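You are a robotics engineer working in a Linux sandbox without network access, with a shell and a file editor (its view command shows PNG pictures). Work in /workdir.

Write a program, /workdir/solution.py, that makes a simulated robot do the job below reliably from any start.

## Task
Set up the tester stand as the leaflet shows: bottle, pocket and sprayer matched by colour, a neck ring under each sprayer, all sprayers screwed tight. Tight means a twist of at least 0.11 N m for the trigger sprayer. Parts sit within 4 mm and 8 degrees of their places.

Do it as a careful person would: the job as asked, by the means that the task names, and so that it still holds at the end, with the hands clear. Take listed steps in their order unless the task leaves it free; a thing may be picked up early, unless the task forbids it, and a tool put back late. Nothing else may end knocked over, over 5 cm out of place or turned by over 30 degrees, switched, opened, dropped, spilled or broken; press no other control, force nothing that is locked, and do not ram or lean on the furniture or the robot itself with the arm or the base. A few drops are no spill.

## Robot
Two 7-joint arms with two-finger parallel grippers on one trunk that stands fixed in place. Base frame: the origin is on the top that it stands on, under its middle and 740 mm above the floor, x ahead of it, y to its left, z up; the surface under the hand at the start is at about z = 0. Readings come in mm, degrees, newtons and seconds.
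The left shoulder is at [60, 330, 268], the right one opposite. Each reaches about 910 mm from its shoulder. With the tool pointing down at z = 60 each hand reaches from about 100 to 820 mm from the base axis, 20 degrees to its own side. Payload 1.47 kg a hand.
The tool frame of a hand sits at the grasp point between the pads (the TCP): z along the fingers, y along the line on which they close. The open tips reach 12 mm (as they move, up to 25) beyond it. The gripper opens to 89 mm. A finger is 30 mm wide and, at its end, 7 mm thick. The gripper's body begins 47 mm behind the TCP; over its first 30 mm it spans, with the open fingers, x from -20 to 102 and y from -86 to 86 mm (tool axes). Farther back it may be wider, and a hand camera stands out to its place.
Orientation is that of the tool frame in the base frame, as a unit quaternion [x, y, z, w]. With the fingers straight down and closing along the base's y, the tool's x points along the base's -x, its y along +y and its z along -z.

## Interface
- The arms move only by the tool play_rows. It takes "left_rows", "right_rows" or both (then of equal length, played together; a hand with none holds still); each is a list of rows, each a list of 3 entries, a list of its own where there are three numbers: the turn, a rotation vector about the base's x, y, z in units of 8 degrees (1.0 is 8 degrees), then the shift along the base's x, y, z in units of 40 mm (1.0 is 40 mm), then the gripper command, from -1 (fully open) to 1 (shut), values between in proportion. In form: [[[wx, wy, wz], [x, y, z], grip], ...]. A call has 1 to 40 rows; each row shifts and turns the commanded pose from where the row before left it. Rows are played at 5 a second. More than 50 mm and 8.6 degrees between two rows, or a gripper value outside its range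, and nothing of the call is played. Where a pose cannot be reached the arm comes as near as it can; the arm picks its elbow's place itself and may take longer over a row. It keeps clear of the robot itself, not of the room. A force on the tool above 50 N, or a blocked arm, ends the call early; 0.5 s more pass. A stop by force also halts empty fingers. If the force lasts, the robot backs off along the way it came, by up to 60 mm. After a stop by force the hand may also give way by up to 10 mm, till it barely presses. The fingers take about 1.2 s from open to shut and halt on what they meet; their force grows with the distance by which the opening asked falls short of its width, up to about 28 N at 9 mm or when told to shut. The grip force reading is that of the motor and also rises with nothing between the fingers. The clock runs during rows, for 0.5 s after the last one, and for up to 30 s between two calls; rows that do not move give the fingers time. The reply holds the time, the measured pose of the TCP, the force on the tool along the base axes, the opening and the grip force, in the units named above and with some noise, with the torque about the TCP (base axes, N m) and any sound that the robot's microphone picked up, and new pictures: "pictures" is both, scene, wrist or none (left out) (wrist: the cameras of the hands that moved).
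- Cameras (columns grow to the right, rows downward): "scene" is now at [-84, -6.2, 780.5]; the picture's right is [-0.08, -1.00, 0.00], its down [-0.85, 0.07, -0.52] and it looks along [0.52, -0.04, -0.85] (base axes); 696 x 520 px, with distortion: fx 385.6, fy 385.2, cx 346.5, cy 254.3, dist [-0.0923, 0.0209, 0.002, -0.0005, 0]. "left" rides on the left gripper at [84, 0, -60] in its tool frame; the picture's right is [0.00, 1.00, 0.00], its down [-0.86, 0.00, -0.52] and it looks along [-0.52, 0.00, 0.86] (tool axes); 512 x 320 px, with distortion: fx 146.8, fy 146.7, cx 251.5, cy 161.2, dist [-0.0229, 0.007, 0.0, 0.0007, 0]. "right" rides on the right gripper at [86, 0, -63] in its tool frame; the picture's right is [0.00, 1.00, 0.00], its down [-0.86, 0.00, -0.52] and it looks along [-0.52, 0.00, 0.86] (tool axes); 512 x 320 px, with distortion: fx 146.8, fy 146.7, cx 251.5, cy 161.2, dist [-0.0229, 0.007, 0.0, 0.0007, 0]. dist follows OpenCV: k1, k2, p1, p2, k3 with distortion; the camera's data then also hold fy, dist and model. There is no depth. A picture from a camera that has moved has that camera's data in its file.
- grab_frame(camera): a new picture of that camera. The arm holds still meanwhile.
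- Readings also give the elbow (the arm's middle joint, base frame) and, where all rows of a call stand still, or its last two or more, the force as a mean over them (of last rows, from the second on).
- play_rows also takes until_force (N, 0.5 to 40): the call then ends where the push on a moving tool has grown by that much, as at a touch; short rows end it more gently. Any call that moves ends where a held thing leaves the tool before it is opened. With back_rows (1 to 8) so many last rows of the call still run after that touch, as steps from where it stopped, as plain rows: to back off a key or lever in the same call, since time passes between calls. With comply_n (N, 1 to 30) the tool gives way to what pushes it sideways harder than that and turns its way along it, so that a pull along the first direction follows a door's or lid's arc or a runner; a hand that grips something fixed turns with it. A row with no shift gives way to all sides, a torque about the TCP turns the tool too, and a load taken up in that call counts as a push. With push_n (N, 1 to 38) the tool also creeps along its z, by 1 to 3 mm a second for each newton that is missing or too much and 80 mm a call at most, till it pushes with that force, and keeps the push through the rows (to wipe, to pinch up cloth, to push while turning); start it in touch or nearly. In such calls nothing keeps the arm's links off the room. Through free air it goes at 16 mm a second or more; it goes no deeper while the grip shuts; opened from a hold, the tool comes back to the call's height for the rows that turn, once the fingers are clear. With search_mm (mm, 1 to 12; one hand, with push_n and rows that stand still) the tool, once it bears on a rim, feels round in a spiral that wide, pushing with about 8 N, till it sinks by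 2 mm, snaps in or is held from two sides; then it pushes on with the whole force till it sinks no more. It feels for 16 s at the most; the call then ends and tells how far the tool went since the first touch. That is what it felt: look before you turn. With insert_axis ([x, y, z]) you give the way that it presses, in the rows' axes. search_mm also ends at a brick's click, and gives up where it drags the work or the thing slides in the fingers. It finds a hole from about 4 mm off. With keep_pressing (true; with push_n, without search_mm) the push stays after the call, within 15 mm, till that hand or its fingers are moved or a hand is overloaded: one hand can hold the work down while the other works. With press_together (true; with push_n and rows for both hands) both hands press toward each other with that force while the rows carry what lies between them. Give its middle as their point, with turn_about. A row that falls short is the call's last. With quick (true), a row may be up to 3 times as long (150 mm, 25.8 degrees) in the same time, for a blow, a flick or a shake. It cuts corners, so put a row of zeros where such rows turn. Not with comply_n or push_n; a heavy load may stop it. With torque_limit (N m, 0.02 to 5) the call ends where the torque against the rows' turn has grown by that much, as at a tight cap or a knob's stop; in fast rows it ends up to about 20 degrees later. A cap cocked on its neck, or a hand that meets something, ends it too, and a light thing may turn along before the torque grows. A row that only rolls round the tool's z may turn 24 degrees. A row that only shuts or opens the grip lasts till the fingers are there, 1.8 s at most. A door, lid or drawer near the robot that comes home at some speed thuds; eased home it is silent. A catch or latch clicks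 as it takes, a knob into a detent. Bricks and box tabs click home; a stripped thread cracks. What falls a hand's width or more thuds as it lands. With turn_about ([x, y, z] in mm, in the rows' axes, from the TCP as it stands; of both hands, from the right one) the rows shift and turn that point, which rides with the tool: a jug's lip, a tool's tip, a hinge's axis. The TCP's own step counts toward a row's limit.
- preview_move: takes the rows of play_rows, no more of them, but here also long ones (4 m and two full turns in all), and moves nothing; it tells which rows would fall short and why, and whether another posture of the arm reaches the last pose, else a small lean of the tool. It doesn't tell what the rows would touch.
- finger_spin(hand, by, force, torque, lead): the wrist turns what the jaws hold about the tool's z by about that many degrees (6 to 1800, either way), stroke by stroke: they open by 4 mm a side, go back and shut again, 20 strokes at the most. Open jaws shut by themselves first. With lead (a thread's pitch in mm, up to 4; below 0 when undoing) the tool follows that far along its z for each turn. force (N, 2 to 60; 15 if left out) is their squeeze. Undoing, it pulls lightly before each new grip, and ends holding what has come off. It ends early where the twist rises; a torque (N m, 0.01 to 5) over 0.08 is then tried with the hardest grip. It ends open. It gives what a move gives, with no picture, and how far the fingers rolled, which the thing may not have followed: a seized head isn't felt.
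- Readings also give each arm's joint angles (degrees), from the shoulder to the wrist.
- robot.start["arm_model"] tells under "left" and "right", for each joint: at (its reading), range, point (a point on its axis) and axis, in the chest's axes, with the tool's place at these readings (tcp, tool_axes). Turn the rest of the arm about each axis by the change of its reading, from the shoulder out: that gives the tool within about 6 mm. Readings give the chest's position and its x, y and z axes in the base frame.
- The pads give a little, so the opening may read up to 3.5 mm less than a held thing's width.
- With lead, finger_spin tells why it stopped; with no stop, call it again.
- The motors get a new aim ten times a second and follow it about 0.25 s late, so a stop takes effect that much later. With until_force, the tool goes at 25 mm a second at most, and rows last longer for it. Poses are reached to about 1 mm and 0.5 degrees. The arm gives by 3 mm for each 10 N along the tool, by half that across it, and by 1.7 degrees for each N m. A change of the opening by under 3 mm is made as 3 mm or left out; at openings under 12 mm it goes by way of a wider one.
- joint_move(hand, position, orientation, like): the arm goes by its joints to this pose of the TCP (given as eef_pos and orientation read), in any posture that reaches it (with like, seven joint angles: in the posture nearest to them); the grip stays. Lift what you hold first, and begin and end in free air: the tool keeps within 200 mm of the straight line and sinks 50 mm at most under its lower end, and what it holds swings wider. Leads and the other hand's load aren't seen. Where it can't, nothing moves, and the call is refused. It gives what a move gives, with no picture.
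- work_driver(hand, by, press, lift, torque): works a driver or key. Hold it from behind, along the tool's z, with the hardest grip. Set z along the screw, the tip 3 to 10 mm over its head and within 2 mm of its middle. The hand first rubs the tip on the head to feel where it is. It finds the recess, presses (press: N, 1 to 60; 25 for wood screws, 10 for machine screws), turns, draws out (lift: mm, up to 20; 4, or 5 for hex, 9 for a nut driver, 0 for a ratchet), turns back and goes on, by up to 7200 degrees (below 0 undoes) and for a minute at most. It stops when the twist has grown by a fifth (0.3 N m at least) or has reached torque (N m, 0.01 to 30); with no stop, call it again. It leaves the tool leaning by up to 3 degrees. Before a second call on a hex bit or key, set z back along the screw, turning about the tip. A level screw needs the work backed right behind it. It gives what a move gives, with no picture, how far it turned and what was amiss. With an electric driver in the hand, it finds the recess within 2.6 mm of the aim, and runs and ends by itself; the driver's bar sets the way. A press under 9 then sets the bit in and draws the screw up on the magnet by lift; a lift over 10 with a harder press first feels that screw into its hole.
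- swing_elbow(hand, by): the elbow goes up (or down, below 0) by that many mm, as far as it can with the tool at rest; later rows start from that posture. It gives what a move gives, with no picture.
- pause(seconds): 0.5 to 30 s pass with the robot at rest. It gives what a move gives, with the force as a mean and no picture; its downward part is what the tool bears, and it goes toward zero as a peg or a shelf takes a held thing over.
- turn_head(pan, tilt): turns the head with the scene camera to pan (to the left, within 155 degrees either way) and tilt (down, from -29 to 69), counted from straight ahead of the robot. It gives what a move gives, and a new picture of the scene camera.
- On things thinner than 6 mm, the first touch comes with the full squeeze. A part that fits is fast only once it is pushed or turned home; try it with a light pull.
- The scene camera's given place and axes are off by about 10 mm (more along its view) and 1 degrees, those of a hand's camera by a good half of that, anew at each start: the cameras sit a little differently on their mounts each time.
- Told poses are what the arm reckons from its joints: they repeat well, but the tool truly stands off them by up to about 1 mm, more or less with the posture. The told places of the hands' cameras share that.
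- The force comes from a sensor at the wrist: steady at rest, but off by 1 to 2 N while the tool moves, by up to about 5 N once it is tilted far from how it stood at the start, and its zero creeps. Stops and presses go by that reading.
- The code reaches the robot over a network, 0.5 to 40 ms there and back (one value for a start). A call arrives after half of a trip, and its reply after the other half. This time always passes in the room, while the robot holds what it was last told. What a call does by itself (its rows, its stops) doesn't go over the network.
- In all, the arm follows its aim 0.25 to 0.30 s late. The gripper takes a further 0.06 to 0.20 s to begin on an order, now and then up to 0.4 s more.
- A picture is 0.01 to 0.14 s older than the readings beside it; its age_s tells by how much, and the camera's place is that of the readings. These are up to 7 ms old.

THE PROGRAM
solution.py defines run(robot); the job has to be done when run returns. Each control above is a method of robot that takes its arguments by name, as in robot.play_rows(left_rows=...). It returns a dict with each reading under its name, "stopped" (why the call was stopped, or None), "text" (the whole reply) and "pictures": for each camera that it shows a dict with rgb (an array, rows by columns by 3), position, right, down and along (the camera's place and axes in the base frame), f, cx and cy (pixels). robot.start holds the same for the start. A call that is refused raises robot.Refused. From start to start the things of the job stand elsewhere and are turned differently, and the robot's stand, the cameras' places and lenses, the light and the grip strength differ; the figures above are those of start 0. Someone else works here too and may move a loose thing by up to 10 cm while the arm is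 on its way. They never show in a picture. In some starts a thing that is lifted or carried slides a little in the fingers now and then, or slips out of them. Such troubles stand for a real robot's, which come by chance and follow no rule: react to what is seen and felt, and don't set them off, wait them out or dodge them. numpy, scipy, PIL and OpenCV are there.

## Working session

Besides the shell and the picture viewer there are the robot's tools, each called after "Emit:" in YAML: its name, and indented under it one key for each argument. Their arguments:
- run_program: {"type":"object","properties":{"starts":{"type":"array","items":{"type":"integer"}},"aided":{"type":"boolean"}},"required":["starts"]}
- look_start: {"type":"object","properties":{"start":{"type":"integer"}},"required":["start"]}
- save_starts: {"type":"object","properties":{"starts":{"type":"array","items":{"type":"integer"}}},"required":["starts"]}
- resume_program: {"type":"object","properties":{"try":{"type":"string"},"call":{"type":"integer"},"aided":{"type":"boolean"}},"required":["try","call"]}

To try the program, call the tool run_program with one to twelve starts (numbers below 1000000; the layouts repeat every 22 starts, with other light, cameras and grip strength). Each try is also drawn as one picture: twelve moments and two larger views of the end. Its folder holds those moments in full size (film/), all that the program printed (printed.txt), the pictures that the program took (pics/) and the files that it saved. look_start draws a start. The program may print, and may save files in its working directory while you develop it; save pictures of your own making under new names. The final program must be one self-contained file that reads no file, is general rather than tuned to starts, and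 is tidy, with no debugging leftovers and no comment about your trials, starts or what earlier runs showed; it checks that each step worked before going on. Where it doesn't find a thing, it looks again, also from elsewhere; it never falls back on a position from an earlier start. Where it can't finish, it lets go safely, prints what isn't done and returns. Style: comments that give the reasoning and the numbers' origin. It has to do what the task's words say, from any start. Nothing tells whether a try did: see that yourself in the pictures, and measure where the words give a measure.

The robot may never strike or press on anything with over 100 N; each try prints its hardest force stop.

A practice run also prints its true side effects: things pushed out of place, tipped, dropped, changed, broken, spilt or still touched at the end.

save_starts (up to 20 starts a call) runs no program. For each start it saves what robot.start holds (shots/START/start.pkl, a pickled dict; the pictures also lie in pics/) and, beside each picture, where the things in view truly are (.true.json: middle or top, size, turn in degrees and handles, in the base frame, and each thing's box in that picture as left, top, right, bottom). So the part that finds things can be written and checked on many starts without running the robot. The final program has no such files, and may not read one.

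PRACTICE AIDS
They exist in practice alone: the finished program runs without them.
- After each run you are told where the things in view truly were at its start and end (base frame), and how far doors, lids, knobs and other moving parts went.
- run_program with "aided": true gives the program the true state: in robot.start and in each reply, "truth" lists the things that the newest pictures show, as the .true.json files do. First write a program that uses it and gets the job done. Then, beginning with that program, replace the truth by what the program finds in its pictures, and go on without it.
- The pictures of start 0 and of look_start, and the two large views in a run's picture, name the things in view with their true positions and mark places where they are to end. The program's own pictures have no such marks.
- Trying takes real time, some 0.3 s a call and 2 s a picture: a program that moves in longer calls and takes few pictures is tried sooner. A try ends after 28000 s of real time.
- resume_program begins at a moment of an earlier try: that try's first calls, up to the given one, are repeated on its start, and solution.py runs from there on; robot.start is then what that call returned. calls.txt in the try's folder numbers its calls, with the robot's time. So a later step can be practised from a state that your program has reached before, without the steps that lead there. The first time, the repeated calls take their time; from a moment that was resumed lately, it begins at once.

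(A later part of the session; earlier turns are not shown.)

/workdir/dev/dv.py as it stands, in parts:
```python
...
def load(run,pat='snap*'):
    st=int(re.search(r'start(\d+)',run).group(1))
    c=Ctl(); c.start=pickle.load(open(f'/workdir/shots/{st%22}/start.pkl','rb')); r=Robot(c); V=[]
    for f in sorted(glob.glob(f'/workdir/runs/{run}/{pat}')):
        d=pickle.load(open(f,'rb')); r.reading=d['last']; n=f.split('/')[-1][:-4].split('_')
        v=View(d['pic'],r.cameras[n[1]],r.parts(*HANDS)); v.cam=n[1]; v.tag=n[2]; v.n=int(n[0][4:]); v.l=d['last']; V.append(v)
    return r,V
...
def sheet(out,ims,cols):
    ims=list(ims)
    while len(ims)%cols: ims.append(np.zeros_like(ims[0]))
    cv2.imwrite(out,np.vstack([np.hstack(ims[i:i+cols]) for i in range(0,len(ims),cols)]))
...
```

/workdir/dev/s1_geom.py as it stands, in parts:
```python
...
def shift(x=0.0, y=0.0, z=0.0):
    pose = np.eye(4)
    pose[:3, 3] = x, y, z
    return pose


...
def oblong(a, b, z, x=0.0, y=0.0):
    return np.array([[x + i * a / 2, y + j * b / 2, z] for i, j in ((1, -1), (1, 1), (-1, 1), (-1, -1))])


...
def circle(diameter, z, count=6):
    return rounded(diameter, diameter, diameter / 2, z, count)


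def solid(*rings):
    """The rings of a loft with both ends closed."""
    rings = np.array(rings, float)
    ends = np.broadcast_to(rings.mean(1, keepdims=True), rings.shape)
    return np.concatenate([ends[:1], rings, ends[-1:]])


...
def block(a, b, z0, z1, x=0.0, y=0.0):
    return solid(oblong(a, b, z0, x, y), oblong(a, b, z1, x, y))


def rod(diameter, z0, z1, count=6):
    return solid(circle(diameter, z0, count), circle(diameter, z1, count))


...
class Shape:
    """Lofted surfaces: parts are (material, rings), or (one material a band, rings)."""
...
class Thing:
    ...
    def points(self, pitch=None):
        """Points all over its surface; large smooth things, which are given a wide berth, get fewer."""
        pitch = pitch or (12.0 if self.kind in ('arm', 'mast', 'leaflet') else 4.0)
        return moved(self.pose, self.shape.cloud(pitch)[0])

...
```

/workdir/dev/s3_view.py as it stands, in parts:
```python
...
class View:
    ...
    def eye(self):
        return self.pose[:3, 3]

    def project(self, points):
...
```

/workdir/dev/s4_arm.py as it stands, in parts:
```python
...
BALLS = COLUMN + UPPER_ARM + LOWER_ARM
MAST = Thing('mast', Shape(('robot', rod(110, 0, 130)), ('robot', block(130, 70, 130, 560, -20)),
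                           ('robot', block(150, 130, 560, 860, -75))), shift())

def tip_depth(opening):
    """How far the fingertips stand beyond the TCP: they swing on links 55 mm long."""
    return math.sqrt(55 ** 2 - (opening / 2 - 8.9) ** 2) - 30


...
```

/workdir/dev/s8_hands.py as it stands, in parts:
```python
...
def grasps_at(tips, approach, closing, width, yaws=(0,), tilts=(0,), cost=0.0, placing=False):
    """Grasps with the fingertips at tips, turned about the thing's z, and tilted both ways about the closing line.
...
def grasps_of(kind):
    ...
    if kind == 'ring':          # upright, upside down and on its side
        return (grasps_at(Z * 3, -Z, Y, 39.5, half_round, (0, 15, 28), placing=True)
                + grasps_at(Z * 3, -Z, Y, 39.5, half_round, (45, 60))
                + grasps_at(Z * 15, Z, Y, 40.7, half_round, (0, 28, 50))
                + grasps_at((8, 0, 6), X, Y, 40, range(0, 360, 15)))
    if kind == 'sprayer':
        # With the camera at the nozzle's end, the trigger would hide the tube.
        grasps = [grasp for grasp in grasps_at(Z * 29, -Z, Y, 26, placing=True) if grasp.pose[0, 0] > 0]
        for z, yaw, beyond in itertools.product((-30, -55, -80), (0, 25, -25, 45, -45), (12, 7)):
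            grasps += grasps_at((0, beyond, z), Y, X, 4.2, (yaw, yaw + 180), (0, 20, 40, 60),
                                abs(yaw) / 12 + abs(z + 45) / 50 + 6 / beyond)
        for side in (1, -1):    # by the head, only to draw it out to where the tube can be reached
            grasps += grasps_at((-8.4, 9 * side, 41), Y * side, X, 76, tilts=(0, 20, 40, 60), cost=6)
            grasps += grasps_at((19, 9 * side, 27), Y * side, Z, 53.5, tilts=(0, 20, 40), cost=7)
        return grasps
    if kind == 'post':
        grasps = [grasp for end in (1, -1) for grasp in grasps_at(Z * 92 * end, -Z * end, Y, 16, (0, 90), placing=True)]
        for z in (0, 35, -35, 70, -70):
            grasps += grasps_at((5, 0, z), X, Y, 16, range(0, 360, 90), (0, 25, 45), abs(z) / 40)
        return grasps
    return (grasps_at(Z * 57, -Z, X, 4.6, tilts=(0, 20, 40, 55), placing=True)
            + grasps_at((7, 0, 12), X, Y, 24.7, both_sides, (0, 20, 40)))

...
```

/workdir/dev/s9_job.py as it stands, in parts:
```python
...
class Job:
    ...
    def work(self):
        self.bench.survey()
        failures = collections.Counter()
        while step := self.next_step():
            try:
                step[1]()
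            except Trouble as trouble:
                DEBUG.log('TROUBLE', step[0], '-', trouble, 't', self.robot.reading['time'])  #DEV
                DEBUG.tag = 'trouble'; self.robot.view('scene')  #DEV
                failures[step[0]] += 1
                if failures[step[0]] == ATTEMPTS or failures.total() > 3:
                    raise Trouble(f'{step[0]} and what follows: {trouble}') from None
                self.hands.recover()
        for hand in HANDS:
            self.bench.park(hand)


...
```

View /workdir/start0/pics/000_scene.png

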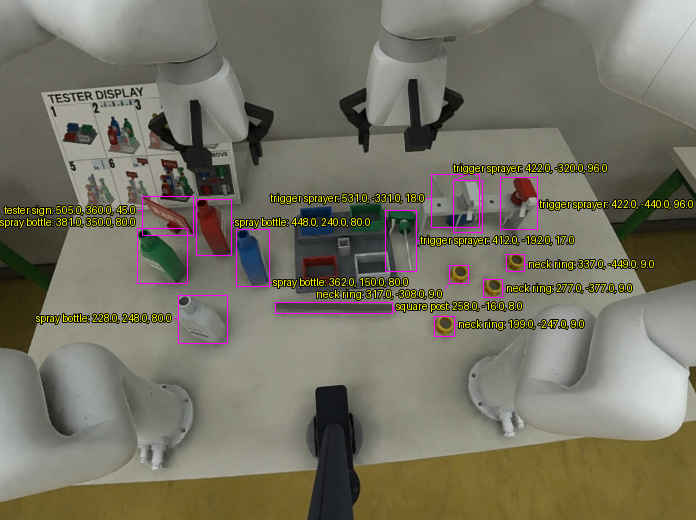

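```bash
cd /workdir; ls runs | tr '\n' ' '; ls shots | tr '\n' ' '; cat dev/l1.py; cd dev; export OMP_NUM_THREADS=1; python - < l1.py; ls /tmp/*.pkl /tmp/*.py; cat /tmp/o.py
```

```text
003_start2 004_start0 005_start20 006_start20 007_start20 008_start20 009_start20 010_start20 011_start0 011_start11 012_start0 012_start11 012_start12 012_start15 012_start2 012_start4 012_start6 012_start9 013_start0 013_start4 014_start0 014_start4 014_start6 014_start9 015_start0 016_start0 0 1 10 11 12 13 14 15 16 17 18 19 2 20 21 3 4 5 6 7 8 9 from dv import *
import json
for st in range(22):
    T={}
    for c in ('scene','left','right'):
        for t in json.load(open(f'/workdir/shots/{st}/pics/000_{c}.true.json'))['things']: T[t['name'],tuple(t['centre'])]=t
    d=collections.defaultdict(list)
    for t in T.values():
        p=t['centre']; d[t['name'].split()[-1]].append('%d,%d'%tuple(p[:2])+('R' if 'sprayer' in t['name'] and p[2]>50 else ''))
    print(st,' | '.join(k[:3]+' '+' '.join(v) for k,v in sorted(d.items())))
0 bot 362,150 381,350 448,240 228,248 | pos 258,-16 | rin 199,-247 317,-308 277,-377 337,-449 | sig 505,360 | spr 531,-331 412,-192 422,-440R 422,-320R
1 bot 309,147 357,445 420,136 329,294 | lea 677,350 | pos 220,15 | rin 338,-225 331,-306 269,-378 299,-489 | sig 85,181 | spr 354,-371 442,-209 410,-527 506,-315
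2 bot 339,250 360,452 513,249 238,328 | pos 240,25 | rin 303,-175 233,-251 196,-361 321,-372 | sig 143,102 | spr 323,-293 411,-120 427,-433 422,-220R
3 bot 302,161 415,324 443,159 286,277 | lea 677,302 | pos 229,-108 | rin 338,-193 247,-269 170,-417 268,-458 | sig 196,289 | spr 422,-380R 422,-260R 405,-477 422,-320R
4 bot 312,524 365,616 402,441 252,656 | lea 634,677 | pos 255,269 | rin 181,90 292,-30 133,-52 329,-309 | sig 155,552 | spr 422,-80R 422,40R 443,-289 422,-20R
5 bot 366,196 461,402 502,245 255,297 | lea 670,484 | pos 230,52 | rin 299,-146 130,-89 93,-234 259,-317 | sig 233,406 | spr 409,-307 422,-160R 400,-443 422,-220R
6 bot 276,282 375,336 369,446 | lea 537,550 | pos 167,114 | rin 232,-106 269,-183 192,-252 178,-363 | sig 183,430 | spr 372,-230R 372,-110R 304,-357 372,-170R
7 bot 273,175 509,337 519,103 402,183 | pos 212,-72 | rin 347,-247 207,-244 335,-392 153,-459 | sig 409,396 | spr 422,-380R 452,-179 422,-440R 422,-320R
8 bot 346,128 399,348 433,155 326,214 | pos 236,-69 | rin 330,-236 248,-284 263,-399 327,-506 | sig 231,356 | spr 422,-380R 423,-184 422,-440R 422,-320R
9 bot 182,412 375,664 371,462 268,472 | lea 651,572 | pos 268,269 | rin 340,106 235,68 267,-82 214,-163 | sig 152,573 | spr 507,-72 422,40R 388,-209 422,-20R
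10 bot 316,246 345,468 419,267 449,360 | pos 185,93 | rin 148,-102 132,-172 289,-201 217,-312 | sig 50,187 | spr 372,-280R 557,84 372,-340R 372,-220R
11 bot 209,53 252,314 314,91 160,219 | pos 104,-116 | rin 184,-300 208,-397 228,-473 86,-455 | sig 80,159 | spr 322,-430R 415,-279 409,-554 435,-364
12 bot 450,720 480,453 263,477 | lea 674,662 | pos 249,170 | rin 316,60 241,-54 323,-121 104,-164 | sig 107,651 | spr 422,-80R 422,40R 426,-183 422,-20R
13 bot 386,101 491,324 492,183 306,243 | pos 274,36 | rin 179,-192 299,-310 264,-406 391,-607 | sig 161,12 | spr 422,-380R 422,-260R 422,-440R 422,-320R
14 bot 341,371 386,590 515,331 353,491 | lea 676,530 | pos 210,183 | rin 195,-95 298,-141 105,-169 223,-256 | sig 225,447 | spr 422,-180R 422,-60R 267,-347 422,-120R
15 bot 331,100 405,333 475,130 312,261 | pos 164,-103 | rin 315,-278 232,-355 302,-353 313,-526 | sig 107,124 | spr 372,-430R 464,-202 404,-471 454,-386
16 bot 352,191 495,407 466,319 239,337 | pos 249,150 | rin 334,-124 320,-236 118,-236 304,-402 | sig 454,470 | spr 422,-280R 422,-160R 409,-358 422,-220R
17 bot 375,456 476,635 489,478 399,540 | lea 659,666 | pos 216,261 | rin 264,74 125,-3 326,-100 221,-148 | sig 103,580 | spr 403,-128 354,93 540,-104 422,-20R
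18 bot 384,143 324,435 479,225 311,237 | pos 224,-62 | rin 226,-295 293,-369 176,-424 304,-550 | sig 82,202 | spr 422,-380R 356,-199 422,-440R 422,-320R
19 bot 202,363 365,513 348,335 393,418 | lea 587,550 | pos 169,80 | rin 221,-63 266,-175 111,-99 141,-222 | spr 372,-230R 390,-44 334,-322 372,-170R
20 bot 403,251 350,547 326,266 310,386 | pos 228,60 | rin 234,-126 253,-256 322,-137 146,-267 | sig 494,357 | spr 422,-280R 449,-116 415,-424 422,-220R
21 bot 370,149 395,398 460,136 452,251 | lea 670,237 | pos 236,-106 | rin 332,-212 271,-286 199,-333 197,-457 | sig 172,95 | spr 422,-380R 467,-172 502,-480 508,-354
/tmp/bench0.pkl
/tmp/bench11.pkl
/tmp/bench12.pkl
/tmp/bench15.pkl
/tmp/bench2.pkl
/tmp/bench4.pkl
/tmp/bench6.pkl
/tmp/bench9.pkl
/tmp/false0.pkl
/tmp/false11.pkl
/tmp/false12.pkl
/tmp/false15.pkl
/tmp/false2.pkl
/tmp/false4.pkl
/tmp/false6.pkl
/tmp/false9.pkl
/tmp/k0.pkl
/tmp/k11.pkl
/tmp/o.py
from t8 import *
def reasons(b,H,th):
    r=b.robot
    for h in HANDS:
        arm,space=r.arms[h],b.space(h,th); c=collections.Counter(); best=[]
        for g in grasps_of(th.kind):
            tool=th.pose@g.pose
            if not points_down(tool,68): continue
            if moved(tool, carried_points(g.width, None, 4.0))[:, 2].min() < 2.3: c['table']+=1; continue
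            j=arm.posture(tool)
            if j is None: c['ik']+=1; continue
            P=moved(tool,carried_points(g.width+12,None,4.0)); d,i=space.tree.query(P)
            if d.min()<3.5: c['gap']+=1; best.append((np.sum(d<3.5),round(180-lean(tool)),g.pose[:3,3].round(),space.tree.data[i[d.argmin()]].round(),moved(inverse(tool),P[d.argmin()]).round())); continue
            if not space.admits([j],g.width+12,3): c['arm']+=1; why(space,[j],g.width+12,3,tag='tilt %.0f'%(180-lean(tool))); continue
            if arm.posture(tool@BACK) is None: c['ikback']+=1; continue
            c['route']+=1; whyroute(b.space(h),r.joints(h),tool@BACK,g.width+12)
        print(th.name,th.middle(),heading(th.pose),h,dict(c)); [print('    ',x) for x in sorted(best,key=lambda x:x[0])[:3]]
for st,name in((2,'green sprayer'),(11,'sign'),(15,'sign')):
    r,b,H=setup(st); th=[t for t in b.things if t.name==name][0]
    for x in b.things[3:]:
        if x.kind in('ring','bottle') or (name=='sign' and x is not th): x.pose=shift(900,0,0)
    print(st,b.stand.pose[:3,3],th.pose[:3,:3].T); reasons(b,H,th)
```

```bash
cd /workdir/dev; export OMP_NUM_THREADS=1; ls ../runs/014_start0/ | head -30 | tr '\n' ' '; ls ../runs/014_start0/film | head -20; python - <<'E'
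from dv import *
r,V=load('014_start0','snap01[0-4]*'); r2,V2=load('014_start0','snap00*')
V=V2+V
ims=[]
for v in V:
    if v.cam=='scene': continue
    P=v.project(MAST.points())
    n=np.all((P>0)&(P<v.size),1).sum()
    print(v.n,v.cam,v.eye,n)
    if n>150:
        im=cv2.resize(np.clip(v.image[:,:,::-1]*190,0,255).astype(np.uint8),None,fx=1.5,fy=1.5,interpolation=cv2.INTER_CUBIC)
        C=v.project(MAST.shape.corners)
        for p in C: cv2.circle(im,tuple((p*1.5).astype(int)),1,(0,0,255),-1)
        ims.append(im)
sheet('/tmp/a.png',ims[:6],2)
E
```

```text
calls.txt film film.png log.txt pics printed.txt snap000_scene_.pkl snap001_left_.pkl snap002_left_.pkl snap003_left_.pkl snap004_left_.pkl snap005_left_.pkl snap006_right_.pkl snap007_right_.pkl snap008_right_.pkl snap009_right_.pkl snap010_right_.pkl snap011_right_.pkl snap012_right_.pkl snap013_left_.pkl snap014_left_.pkl snap015_left_pick.pkl snap016_left_place.pkl snap017_left_check.pkl snap018_left_pick.pkl snap019_left_place.pkl snap020_left_check.pkl snap021_left_pick.pkl snap022_left_place.pkl snap023_left_check.pkl 00_0s.png
01_13s.png
02_37s.png
03_54s.png
04_108s.png
05_135s.png
06_171s.png
07_206s.png
08_258s.png
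09_304s.png
10_378s.png
11_443s.png
1 left [395.9 363.2 421.9] 738
2 left [430.1 159.5 422.3] 597
3 left [376.1 179.4 416. ] 468
4 left [ 396.8 -186.1  408.7] 850
5 left [395.8 106.5 408.2] 749
6 right [ 395.7 -444.1  426. ] 589
7 right [ 431.7 -239.2  425.9] 614
8 right [ 376.5 -258.2  420.5] 182
9 right [396.8 107.2 412.8] 766
10 right [ 396.  -188.2  412.3] 864
11 right [517.2 -51.2 201.1] 368
12 right [341.2 -49.8 224.9] 0
13 left [514.4 -50.9 197.7] 361
14 left [342.1 -49.9 220.4] 0
```

View /tmp/a.png

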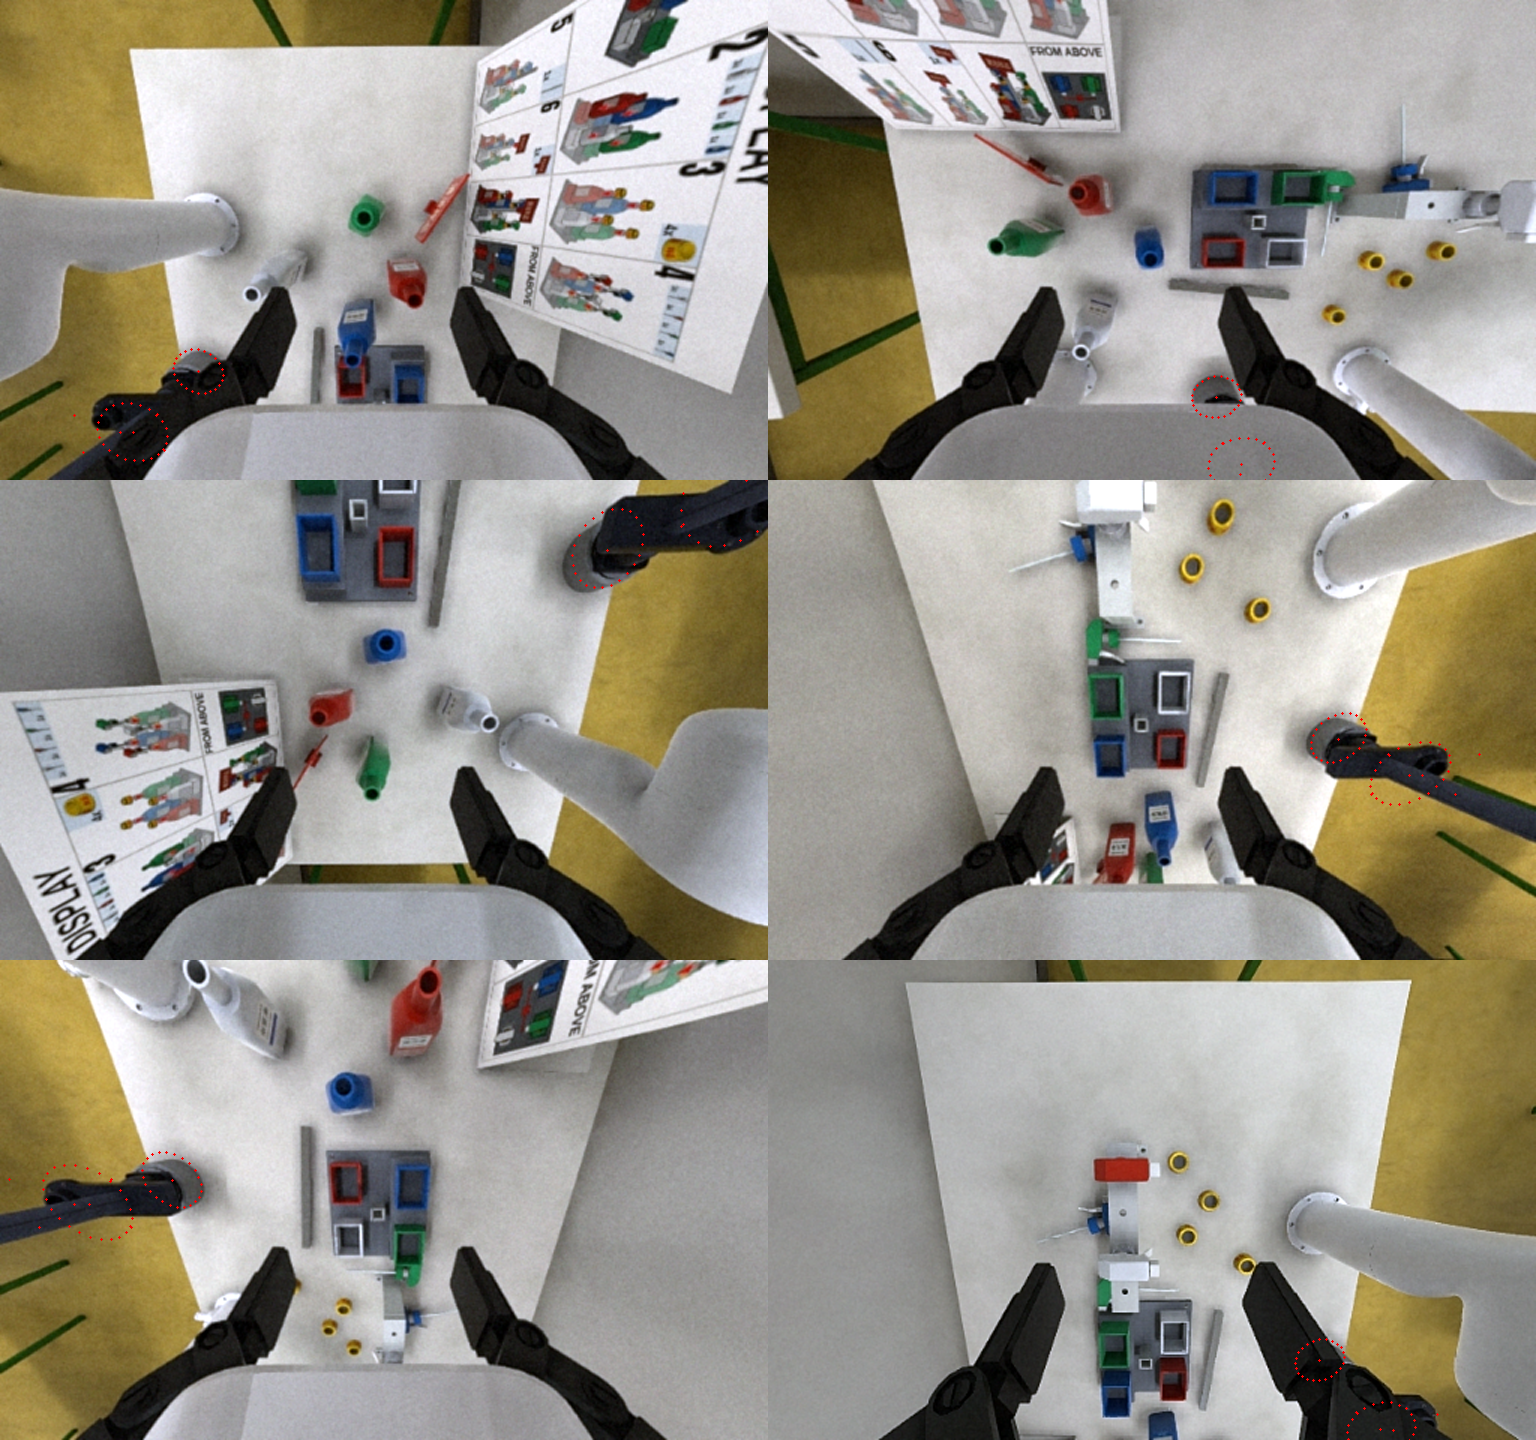

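```bash
cd /workdir/dev; export OMP_NUM_THREADS=1; ls ../runs/014_start0/film ../runs/016_start0/film | tr '\n' ' '; python - <<'E'
from dv import *
a=cv2.imread('/workdir/runs/014_start0/film/01_13s.png'); print(a.shape)
r,V=load('014_start0','snap01[0-4]*'); r2,V2=load('014_start0','snap00*')
V=V2+V
ims=[]
for v in V:
    if v.n in (4,10,11,13,5,9):
        im=cv2.resize(np.clip(v.image[:,:,::-1]**0.6*200,0,255).astype(np.uint8),None,fx=3,fy=3,interpolation=cv2.INTER_CUBIC)
        for z in range(0,700,50):
            for x in range(-150,100,50):
                p=v.project([x,0,z]); cv2.circle(im,tuple((p*3+1).astype(int)),3 if x==0 else 2,(0,0,255) if z%100==0 else (0,255,0),-1)
        c=(v.project([-30,0,200])*3).astype(int); c=np.clip(c,250,np.array(im.shape[1::-1])-250)
        ims.append(im[c[1]-250:c[1]+250,c[0]-250:c[0]+250])
sheet('/tmp/a.png',ims[:6],3)
E
```

```text
../runs/014_start0/film: 00_0s.png 01_13s.png 02_37s.png 03_54s.png 04_108s.png 05_135s.png 06_171s.png 07_206s.png 08_258s.png 09_304s.png 10_378s.png 11_443s.png  ../runs/016_start0/film: 00_407s.png 01_459s.png 02_512s.png 03_568s.png 04_633s.png 05_703s.png 06_745s.png 07_832s.png 08_928s.png 09_1032s.png 10_1145s.png 11_1207s.png (400, 640, 3)
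```

View /workdir/runs/014_start0/film/01_13s.png

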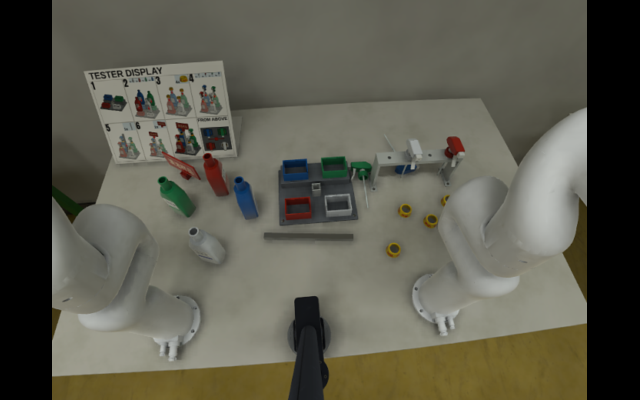

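View /tmp/a.png

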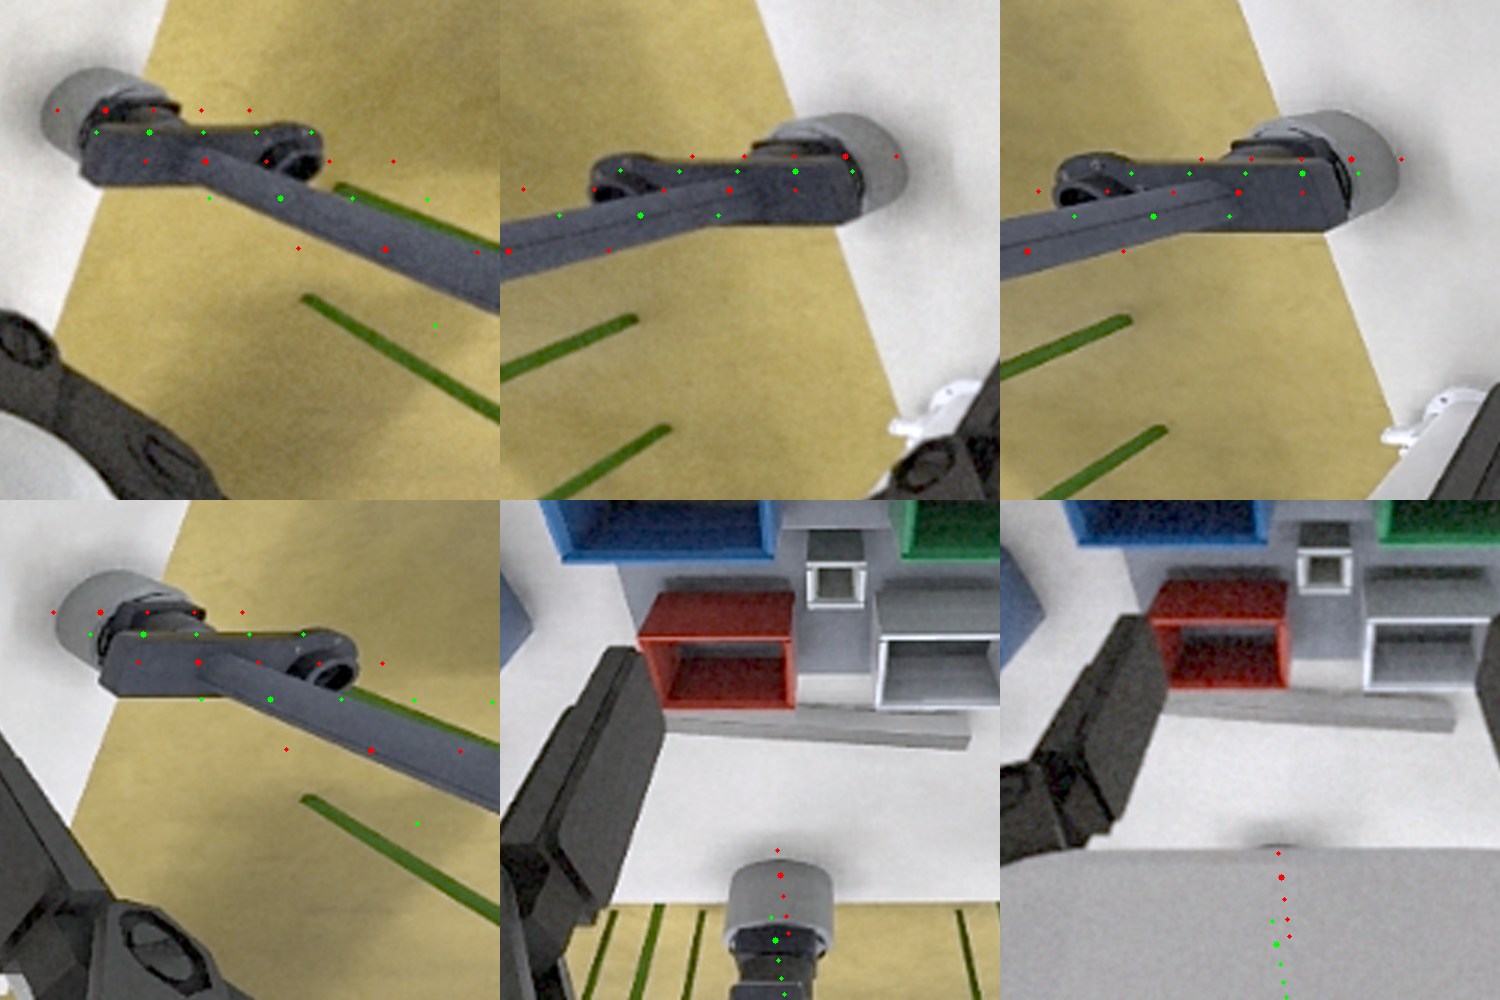

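```bash
cd /workdir/dev; export OMP_NUM_THREADS=1; python - <<'E'
from dv import *
ims=[]
for run,ns in (('014_start0',(1,4)),('014_start9',(4,6,10)),('012_start11',(1,4,5,9,6))):
  r,V=load(run,'snap0[01]*')
  for v in V:
    if v.n in ns:
        X_,Z_=np.meshgrid(np.arange(-250,150,1.5),np.arange(800,-20,-1.5))
        P=v.project(np.stack([X_,0*X_,Z_],-1)).astype(np.float32)
        im=cv2.remap(np.clip(v.image[:,:,::-1]**0.6*200,0,255).astype(np.uint8),P,None,cv2.INTER_LINEAR)
        for z in range(0,800,100):
            for x in range(-200,150,50): cv2.circle(im,(int((x+250)/1.5),int((800-z)/1.5)),3 if x==0 else 1,(0,0,255),-1)
        cv2.putText(im,str(v.eye.round()),(3,12),0,0.4,(0,255,255),1); ims.append(im)
sheet('/tmp/a.png',ims,5)
E
```

```text
(no output)
```

View /tmp/a.png

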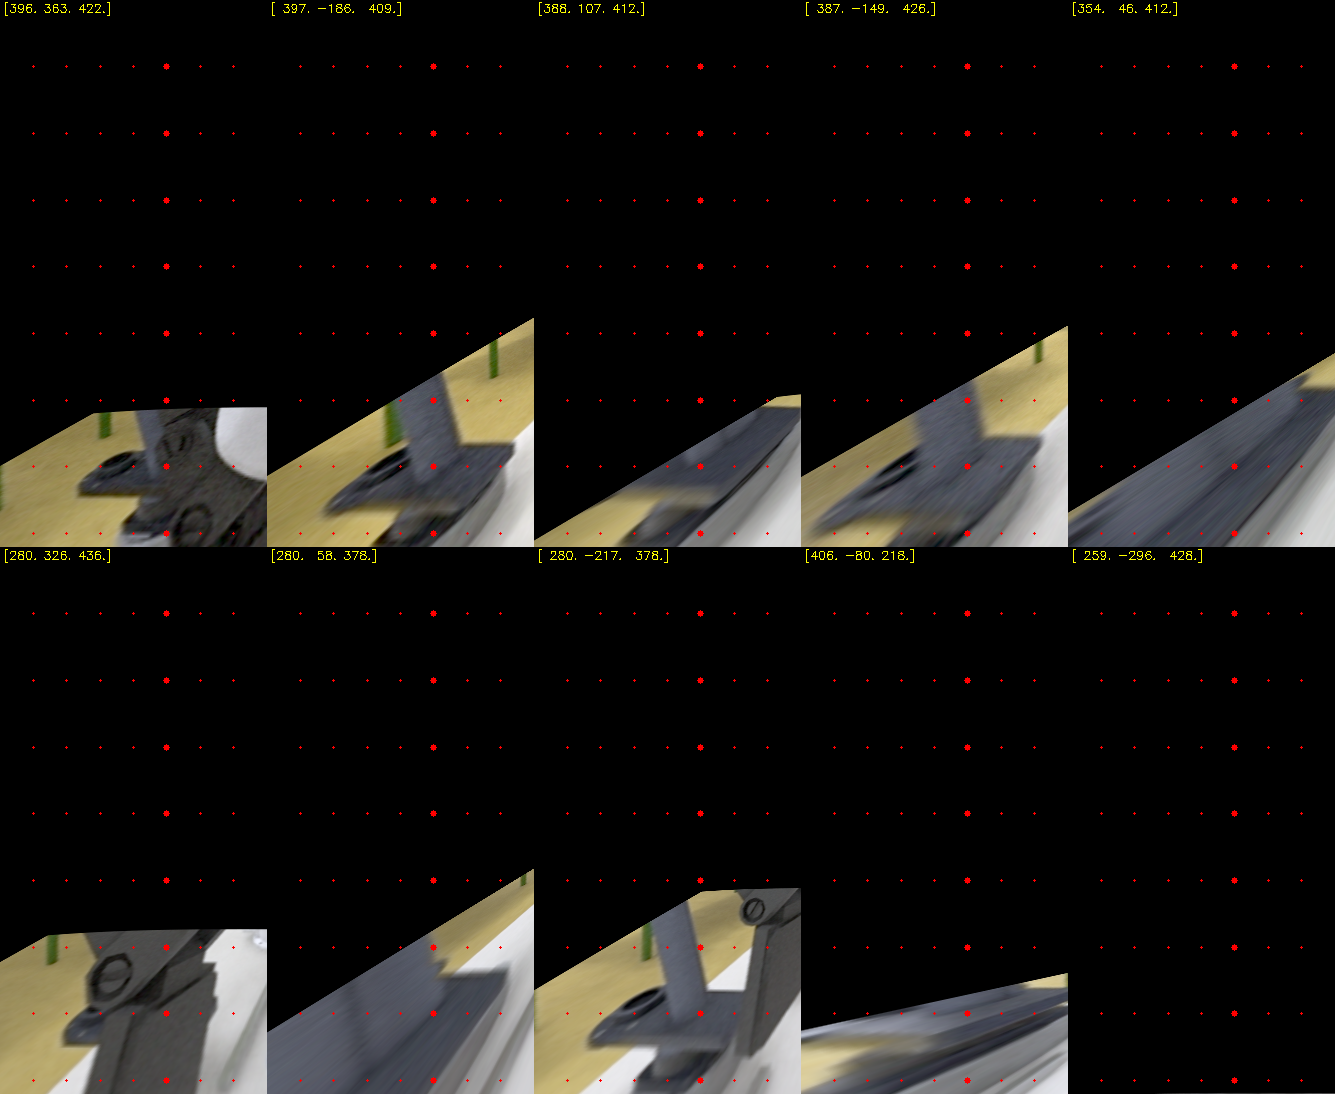

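```bash
cd /workdir/dev; export OMP_NUM_THREADS=1; python - <<'E'
import re
s=open('s4_arm.py').read()
a=s.index("MAST = Thing"); b=s.index("def tip_depth")
s=s[:a]+"""# The head camera's mast: its foot, its bracket, the pole that leans back and the head.
MAST = Thing('mast', Shape(('robot', rod(112, 0, 60)), ('robot', block(180, 60, 45, 105, -35)),
                           ('robot', solid(oblong(44, 40, 100), oblong(44, 40, 700, -120))),
                           ('robot', block(150, 130, 680, 860, -95))), shift())


"""+s[b:]
open('s4_arm.py','w').write(s)
E
python - < /tmp/o.py 2>&1 | cut -c1-200 | head -70
```

```text
2 [399.6  50.4   0. ] [[ 0.2  1.   0. ]
 [ 0.   0.  -1. ]
 [-1.   0.2 -0. ]]
green sprayer [ 410.4 -121.8   17.8] 76.72603680266546 left {'gap': 222, 'table': 96, 'ik': 102}
     (np.int64(4), 18, array([ -8., -12.,  39.]), array([ 409., -129.,  122.]), array([ -34.,   -5., -113.]))
     (np.int64(5), 22, array([ -8., -12.,  43.]), array([345., -58.,   8.]), array([14., 46., 12.]))
     (np.int64(9), 19, array([ 22., -17.,  27.]), array([330., -65.,   8.]), array([-14.,  38.,  19.]))
green sprayer [ 410.4 -121.8   17.8] 76.72603680266546 right {'gap': 308, 'table': 96, 'ik': 16}
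     (np.int64(4), 18, array([ -8., -12.,  39.]), array([ 409., -129.,  122.]), array([ -34.,   -5., -113.]))
     (np.int64(5), 22, array([ -8., -12.,  43.]), array([345., -58.,   8.]), array([14., 46., 12.]))
     (np.int64(9), 19, array([ 22., -17.,  27.]), array([330., -65.,   8.]), array([-14.,  38.,  19.]))
11 [ 299.1 -100.1   -0. ] [[-1.   0.3  0. ]
 [-0.3 -1.   0. ]
 [ 0.  -0.   1. ]]
goal [ 71.3 128.7 160.4] [ 92.1 -33.4   0.  156.8  -4.8  76.2 -11.8] True
 h 205 [ 92.3 -36.6   0.  151.2  -4.6  84.9 -12.3] True True
 h 245 [ 92.5 -37.9   0.  145.4  -4.5  92.  -12.8] True True
 h 285 [ 92.6 -38.2   0.  139.   -4.5  98.6 -13.1] True True
 h 325 [ 92.7 -37.5   0.  132.1  -4.6 104.9 -13.5] True True
 h 375 [ 92.9 -35.5   0.  122.5  -4.7 112.4 -14. ] True True
goal [ 71.3 128.7 160.4] [ 92.1 -33.4   0.  156.8  -4.8  76.2 168.2] True
 h 205 [ 92.3 -36.6   0.  151.2  -4.6  84.9 167.6] True True
 h 245 [ 92.4 -37.9   0.  145.4  -4.6  92.  167.2] True True
 h 285 [ 92.6 -38.2   0.  139.   -4.6  98.6 166.8] True True
 h 325 [ 92.7 -37.5   0.  132.1  -4.6 104.9 166.5] True True
 h 375 [ 92.9 -35.5   0.  122.5  -4.7 112.4 166. ] True True
sign [ 79.9 159.1  44.5] 164.1500052789377 left {'ik': 10, 'gap': 2, 'route': 2, 'table': 4}
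     (np.int64(23), 40, array([ 0.,  8., 85.]), array([32., 30., 85.]), array([ 99.,  10., -82.]))
     (np.int64(33), 55, array([ 0., 10., 83.]), array([ 44.,  30., 105.]), array([  54.,   -0., -114.]))
goal [ 79.9 159.1 161.6] [  87.7    8.     0.   118.8   -0.    53.3 -166.5] True
 h 201 [  87.7    5.2    0.   115.3   -0.    59.5 -166.5] True True
 h 241 [  87.7    3.3    0.   110.9   -0.    65.8 -166.5] True True
 h 281 [  87.7    2.2    0.   105.6   -0.    72.2 -166.5] True True
 h 321 [  87.7    1.9    0.    99.4   -0.    78.7 -166.5] True True
 h 371 [  87.7    2.9    0.    90.1   -0.    87.  -166.5] True True
goal [ 79.9 159.1 161.6] [ 87.7   8.    0.  118.8  -0.   53.3  13.5] True
 h 201 [ 87.7   5.2   0.  115.3  -0.   59.5  13.5] True False
   down 0/5 [ 87.7   5.2   0.  115.3  -0.   59.5  13.5] column 203 arm inf (ball 9) hand 2.1 at [103.7 261.7 252.1] zmin 176 xmax 134
   swing 55/58 [ 81.8   4.6   0.  114.6  -0.   60.7  13.1] column 205 arm inf (ball 9) hand 12.1 at [143.6 266.9 283.9] zmin 184 xmax 185
 h 241 [ 87.7   3.3   0.  110.9  -0.   65.8  13.5] True False
   down 0/6 [ 87.7   3.3   0.  110.9  -0.   65.8  13.5] column 211 arm 29 (ball 26) hand 1.8 at [102.1 253.4 328.6] zmin 216 xmax 134
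   swing 55/58 [ 81.8   2.7   0.  110.4  -0.   66.8  13.1] column 212 arm inf (ball 9) hand 12.3 at [146.6 267.9 318.6] zmin 223 xmax 184
 h 281 [ 87.7   2.2   0.  105.6  -0.   72.2  13.5] True False
   down 0/7 [ 87.7   2.2   0.  105.6  -0.   72.2  13.5] column 220 arm inf (ball 9) hand 2.0 at [121.4 253.4 328.6] zmin 256 xmax 134
   swing 55/58 [ 81.8   1.7   0.  105.3  -0.   73.   13.1] column 220 arm inf (ball 9) hand 12.8 at [146.6 267.9 348.4] zmin 262 xmax 184
 h 321 [87.7  1.9  0.  99.4 -0.  78.7 13.5] True False
   down 0/8 [87.7  1.9  0.  99.4 -0.  78.7 13.5] column 229 arm inf (ball 9) hand 2.5 at [102.9 263.  365.7] zmin 296 xmax 134
   swing 56/58 [84.7  1.7  0.  99.3 -0.  79.  13.3] column 229 arm inf (ball 9) hand 3.5 at [118.9 263.  365.7] zmin 298 xmax 160
 h 371 [87.7  2.9  0.  90.1 -0.  87.  13.5] True False
   down 0/10 [87.7  2.9  0.  90.1 -0.  87.  13.5] column 241 arm inf (ball 9) hand 1.5 at [ 93.6 239.5 478.2] zmin 346 xmax 134
   swing 56/58 [84.7  2.6  0.  90.2 -0.  87.2 13.3] column 241 arm inf (ball 9) hand 11.7 at [111.7 261.  461. ] zmin 347 xmax 160
   tilt 40 0/1 [  84.2    9.3    0.   136.2 -128.4    8.2  136.4] column 162 arm -6 (ball 26) hand 25.9 at [  7.9  20.  170.6] zmin 57 xmax 123
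   tilt 20 0/1 [  86.7    8.2    0.   141.1  -21.4   11.8 -147.1] column 151 arm 9 (ball 24) hand 11.2 at [ 43.8  30.  105. ] zmin 57 xmax 128
   tilt 20 0/1 [85.8 29.3  0.  99.6  4.2 70.8  9.6] column 229 arm -43 (ball 26) hand 5.3 at [ 97.7 292.4 130.9] zmin 57 xmax 144
   tilt 20 0/1 [ 86.7   8.2   0.  141.1 -21.5  11.9  32.9] column 151 arm 9 (ball 24) hand 37.8 at [ 74.8 270.5 184.6] zmin 57 xmax 128
   tilt 55 0/1 [  91.1    7.6    0.   144.6 -150.6   29.2  163.7] column 142 arm -21 (ball 27) hand 3.9 at [ 12.6  20.  147.1] zmin 58 xmax 120
sign [ 79.9 159.1  44.5] 164.1500052789377 right {'route': 2, 'ik': 4, 'arm': 5, 'gap': 3, 'table': 4}
     (np.int64(21), 40, array([ 0., -8., 85.]), array([109., 285., 176.]), array([  35.,   -6., -146.]))
     (np.int64(23), 40, array([ 0.,  8., 85.]), array([32., 30., 85.]), array([ 99.,  10., -82.]))
     (np.int64(33), 55, array([ 0., 10., 83.]), array([ 44.,  30., 105.]), array([  54.,   -0., -114.]))
15 [350.1 -99.1  -0. ] [[-0.7  0.7  0. ]
 [-0.7 -0.7 -0. ]
 [ 0.  -0.   1. ]]
   tilt 40 0/1 [100.4  -6.3   0.  153.1 -22.7  69.5 160.8] column 117 arm -47 (ball 26) hand 14.4 at [  7.9  20.  170.6] zmin 57 xmax 149
goal [ 85.  101.7 160.4] [ 95.7 -31.4   0.  156.1 -13.1  71.6 147.1] True
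 h 205 [ 96.2 -34.8   0.  150.8 -12.4  80.2 145.5] True True
 h 245 [ 96.6 -36.4   0.  145.2 -12.2  87.3 144.3] True True
 h 285 [ 97.  -36.8   0.  139.  -12.1  93.9 143.3] True True
 h 325 [ 97.4 -36.4   0.  132.2 -12.1 100.1 142.3] True True
 h 375 [ 97.8 -34.5   0.  122.8 -12.4 107.6 141.1] True True
```

```bash
cd /workdir/dev; export OMP_NUM_THREADS=1; python - <<'E'
s=open('s8_hands.py').read()
s=s.replace("itertools.product((-30, -55, -80), (0, 25, -25, 45, -45), (12, 7))","itertools.product((-30, -52, -74, -95), (0, 25, -25, 45, -45), (12, 7))")
s=s.replace("""        for side in (1, -1):    # by the head, only to draw it out to where the tube can be reached
            grasps += grasps_at((-8.4, 9 * side, 41), Y * side, X, 76, tilts=(0, 20, 40, 60), cost=6)
            grasps += grasps_at((19, 9 * side, 27), Y * side, Z, 53.5, tilts=(0, 20, 40), cost=7)
""","""        for side, beyond in itertools.product((1, -1), (9, 2)):     # by the head, only to draw it into the open
            grasps += grasps_at((-8.4, beyond * side, 41), Y * side, X, 76, (0,), (0, 20, 40, 60), 6 + 4 / beyond)
            grasps += grasps_at((19, beyond * side, 27), Y * side, Z, 53.5, (0,), (0, 20, 40), 7 + 4 / beyond)
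""")
open('s8_hands.py','w').write(s)
E
python - 2 11 15 0 4 6 9 12 < t7.py 2>&1 | cut -c1-170
```

```text
2 white bottle left tilt 35 46 z 158 direct 1.2s
2 ring right tilt 15 61.5 z 30 direct 1.2s
2 ring right tilt 28 61.5 z 31 direct 0.4s
2 ring right tilt 15 61.5 z 30 direct 0.9s
2 ring right tilt 28 61.5 z 31 direct 0.4s
2 red sprayer right tilt 3 26.2 z -52 ('over', array([243.6, -42. , 201.6]), array([ 28.2, -25.3,   0. , 156.7,  60.4,  65. ,  95.1])) 1.6s
2 green sprayer right tilt 18 26.2 z -99 ('over', array([248.3,  41. , 197.9]), array([  65.2,  -24.5,    0. ,  159.2, -127. ,   21.4,  -76.2])) 7.9s
2 blue sprayer right tilt 34 26.2 z -48 ('over', array([ 276. , -144.4,  194.7]), array([ 15.4, -33.8,   0. , 157.1,  37.3,  68.2,  62.5])) 4.4s
2 post left tilt 0 38 z 0 ('over', array([255.2, -58.9, 200.2]), array([ 66. , -20. ,   0. , 154.3, -98.4,  21.7,  77.5])) 2.4s
2 sign left tilt 20 26.6 z 85 direct 0.3s
11 white bottle left tilt 35 46 z 158 direct 0.5s
11 green bottle left tilt 20 46 z 158 direct 0.3s
11 ring right tilt 28 61.5 z 31 direct 0.5s
11 ring right tilt 28 61.5 z 31 direct 0.4s
11 ring right tilt 28 61.5 z 31 direct 0.6s
11 ring right tilt 28 61.5 z 31 direct 0.4s
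11 white sprayer right tilt 4 26.2 z -30 ('over', array([254.1, -40.7, 219.7]), array([ 33.7, -18.1,   0. , 141.6,  39.2,  71.8, 112.6])) 4.8s
11 red sprayer right tilt 2 26.2 z -52 ('over', array([260. ,  59.3, 213.5]), array([ 59.2, -17.9,   0. , 145.3,  23.2,  33.1, 131.8])) 2.1s
11 green sprayer right tilt 3 26.2 z -52 ('over', array([440. , -42. , 197.2]), array([ 23.4,  -4.2,   0. , 136.4,  62.4,  46.9,  68.8])) 3.2s
11 post right tilt 25 38 z -5 ('over', array([440. , -62.4, 228.6]), array([ 22.5,  -9.2,   0. , 134.5,  47.5,  49.5,  82.2])) 4.0s
11 sign left tilt 20 26.6 z 85 direct 0.2s
15 white bottle left tilt 20 46 z 158 direct 1.0s
15 ring right tilt 28 61.5 z 31 direct 0.7s
15 ring right tilt 15 61.5 z 30 direct 1.3s
15 white sprayer right tilt 4 26.2 z -52 ('over', array([243.6, -42. , 201.6]), array([ 28.2, -25.3,   0. , 156.7,  60.5,  65. ,  95.1])) 4.2s
15 red sprayer right tilt 46 16.2 z -95 ('over', array([260. ,  38.8, 206.8]), array([ 57.6, -20.9,   0. , 148.9,  24.4,  33. , 129.2])) 5.2s
15 green sprayer right tilt 17 26.2 z -99 ('over', array([468.5, -61.2, 192.9]), array([ 11.5,  15. ,   0. , 115.3,  54.7,  76.9,  49.6])) 5.0s
15 post right tilt 25 38 z -5 ('over', array([248.7, -58.2, 300.4]), array([ 17. , -40.1,   0. , 156.5,  64.3,  78.6, 100.5])) 5.4s
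15 sign left tilt 20 26.6 z 85 direct 0.2s
0 white bottle left tilt 35 46 z 158 direct 0.6s
0 ring right tilt 15 61.5 z 30 direct 1.0s
0 ring right tilt 28 61.5 z 31 direct 0.6s
0 ring right tilt 15 61.5 z 30 direct 0.9s
0 ring right tilt 28 61.5 z 31 direct 1.3s
0 green sprayer right tilt 1 16.2 z -74 ('over', array([ 262.4, -163.5,  194.6]), array([   7.1,  -11.3,    0. ,  142.9,   34.5,   90.5, -108.5])) 5.9s
0 blue sprayer right tilt 4 26.2 z -52 ('over', array([ 243.6, -152. ,  201.6]), array([  2.2, -31.8,   0. , 159.8,  46.3,  83.1,  85.6])) 3.7s
0 post right tilt 0 38 z 35 ('over', array([ 285.6, -165. ,  183.1]), array([   3.7,  -25.3,    0. ,  155.4,   43.2,   75.1, -132.5])) 2.5s
4 ring left tilt 15 61.5 z 30 direct 0.7s
4 ring right tilt 15 61.5 z 30 direct 0.7s
4 ring right tilt 15 61.5 z 30 direct 0.8s
4 red sprayer right tilt 3 26.2 z -52 ('over', array([243.6, -42. , 201.6]), array([ 28.2, -25.3,   0. , 156.7,  60.4,  65.1,  95.1])) 3.3s
4 blue sprayer left tilt 0 48 z 54 direct 6.1s
4 post right tilt 0 38 z 35 ('over', array([236.6, -60.6, 189.4]), array([ 25. , -27.1,   0. , 160. ,  59.9,  66.3, -87.8])) 5.3s
4 sign left tilt 20 26.6 z 85 direct 0.2s
6 blue bottle left tilt 20 46 z 158 direct 0.9s
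6 ring right tilt 15 61.5 z 30 direct 1.3s
6 ring right tilt 28 61.5 z 31 direct 1.4s
6 ring right tilt 28 61.5 z 31 direct 0.7s
6 ring right tilt 28 61.5 z 31 direct 0.6s
6 red sprayer right tilt 4 26.2 z -30 ('over', array([ 247.3, -144. ,  208.1]), array([  3.7, -31.6,   0. , 158.9,  47.5,  82.7, -93.1])) 5.4s
6 post left tilt 25 38 z 5 ('over', array([248.7,  58.2, 300.4]), array([ 17.1, -40.1,   0. , 156.5,  64.3,  78.6, 100.5])) 6.3s
6 sign left tilt 40 26.6 z 85 direct 0.1s
9 white bottle left tilt 20 46 z 158 direct 0.7s
9 blue bottle left tilt 35 46 z 158 direct 0.4s
9 ring left tilt 15 61.5 z 30 direct 0.8s
9 ring right tilt 15 61.5 z 30 direct 0.8s
9 ring right tilt 28 61.5 z 31 direct 0.5s
9 red sprayer right tilt 4 26.2 z -52 ('over', array([243.4, -41.8, 201.3]), array([ 28.2, -25.3,   0. , 156.9,  61. ,  64.9, -85.2])) 5.2s
9 blue sprayer right tilt 16 26.2 z -78 ('over', array([260. ,  51.1, 198.9]), array([ 56.3, -20.5,   0. , 155.6,  99.2,  27.3,  58.7])) 6.4s
9 post left tilt 25 38 z -75 RELAY 1.4s
9 sign left tilt 40 26.6 z 85 direct 0.1s
12 white bottle left tilt 20 46 z 158 direct 0.6s
12 blue bottle left tilt 35 46 z 158 direct 0.4s
12 ring right tilt 15 61.5 z 30 direct 0.8s
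12 ring right tilt 15 61.5 z 30 direct 1.1s
12 ring right tilt 28 61.5 z 31 direct 0.5s
12 red sprayer right tilt 36 26.2 z -103 ('over', array([260. ,  35.4, 204.5]), array([ 48.4, -23.4,   0. , 160.9, 109.3,  39.6,  44.8])) 6.3s
12 post right tilt 0 38 z 35 ('over', array([236.6, -60.6, 189.4]), array([ 25. , -27. ,   0. , 160. ,  59.9,  66.3, -87.8])) 4.2s
```

```bash
cd /workdir/dev; sed -i 's/failures.total() > 3/failures.total() > 5/' s9_job.py; python build.py
```

```text
1771 lines
```

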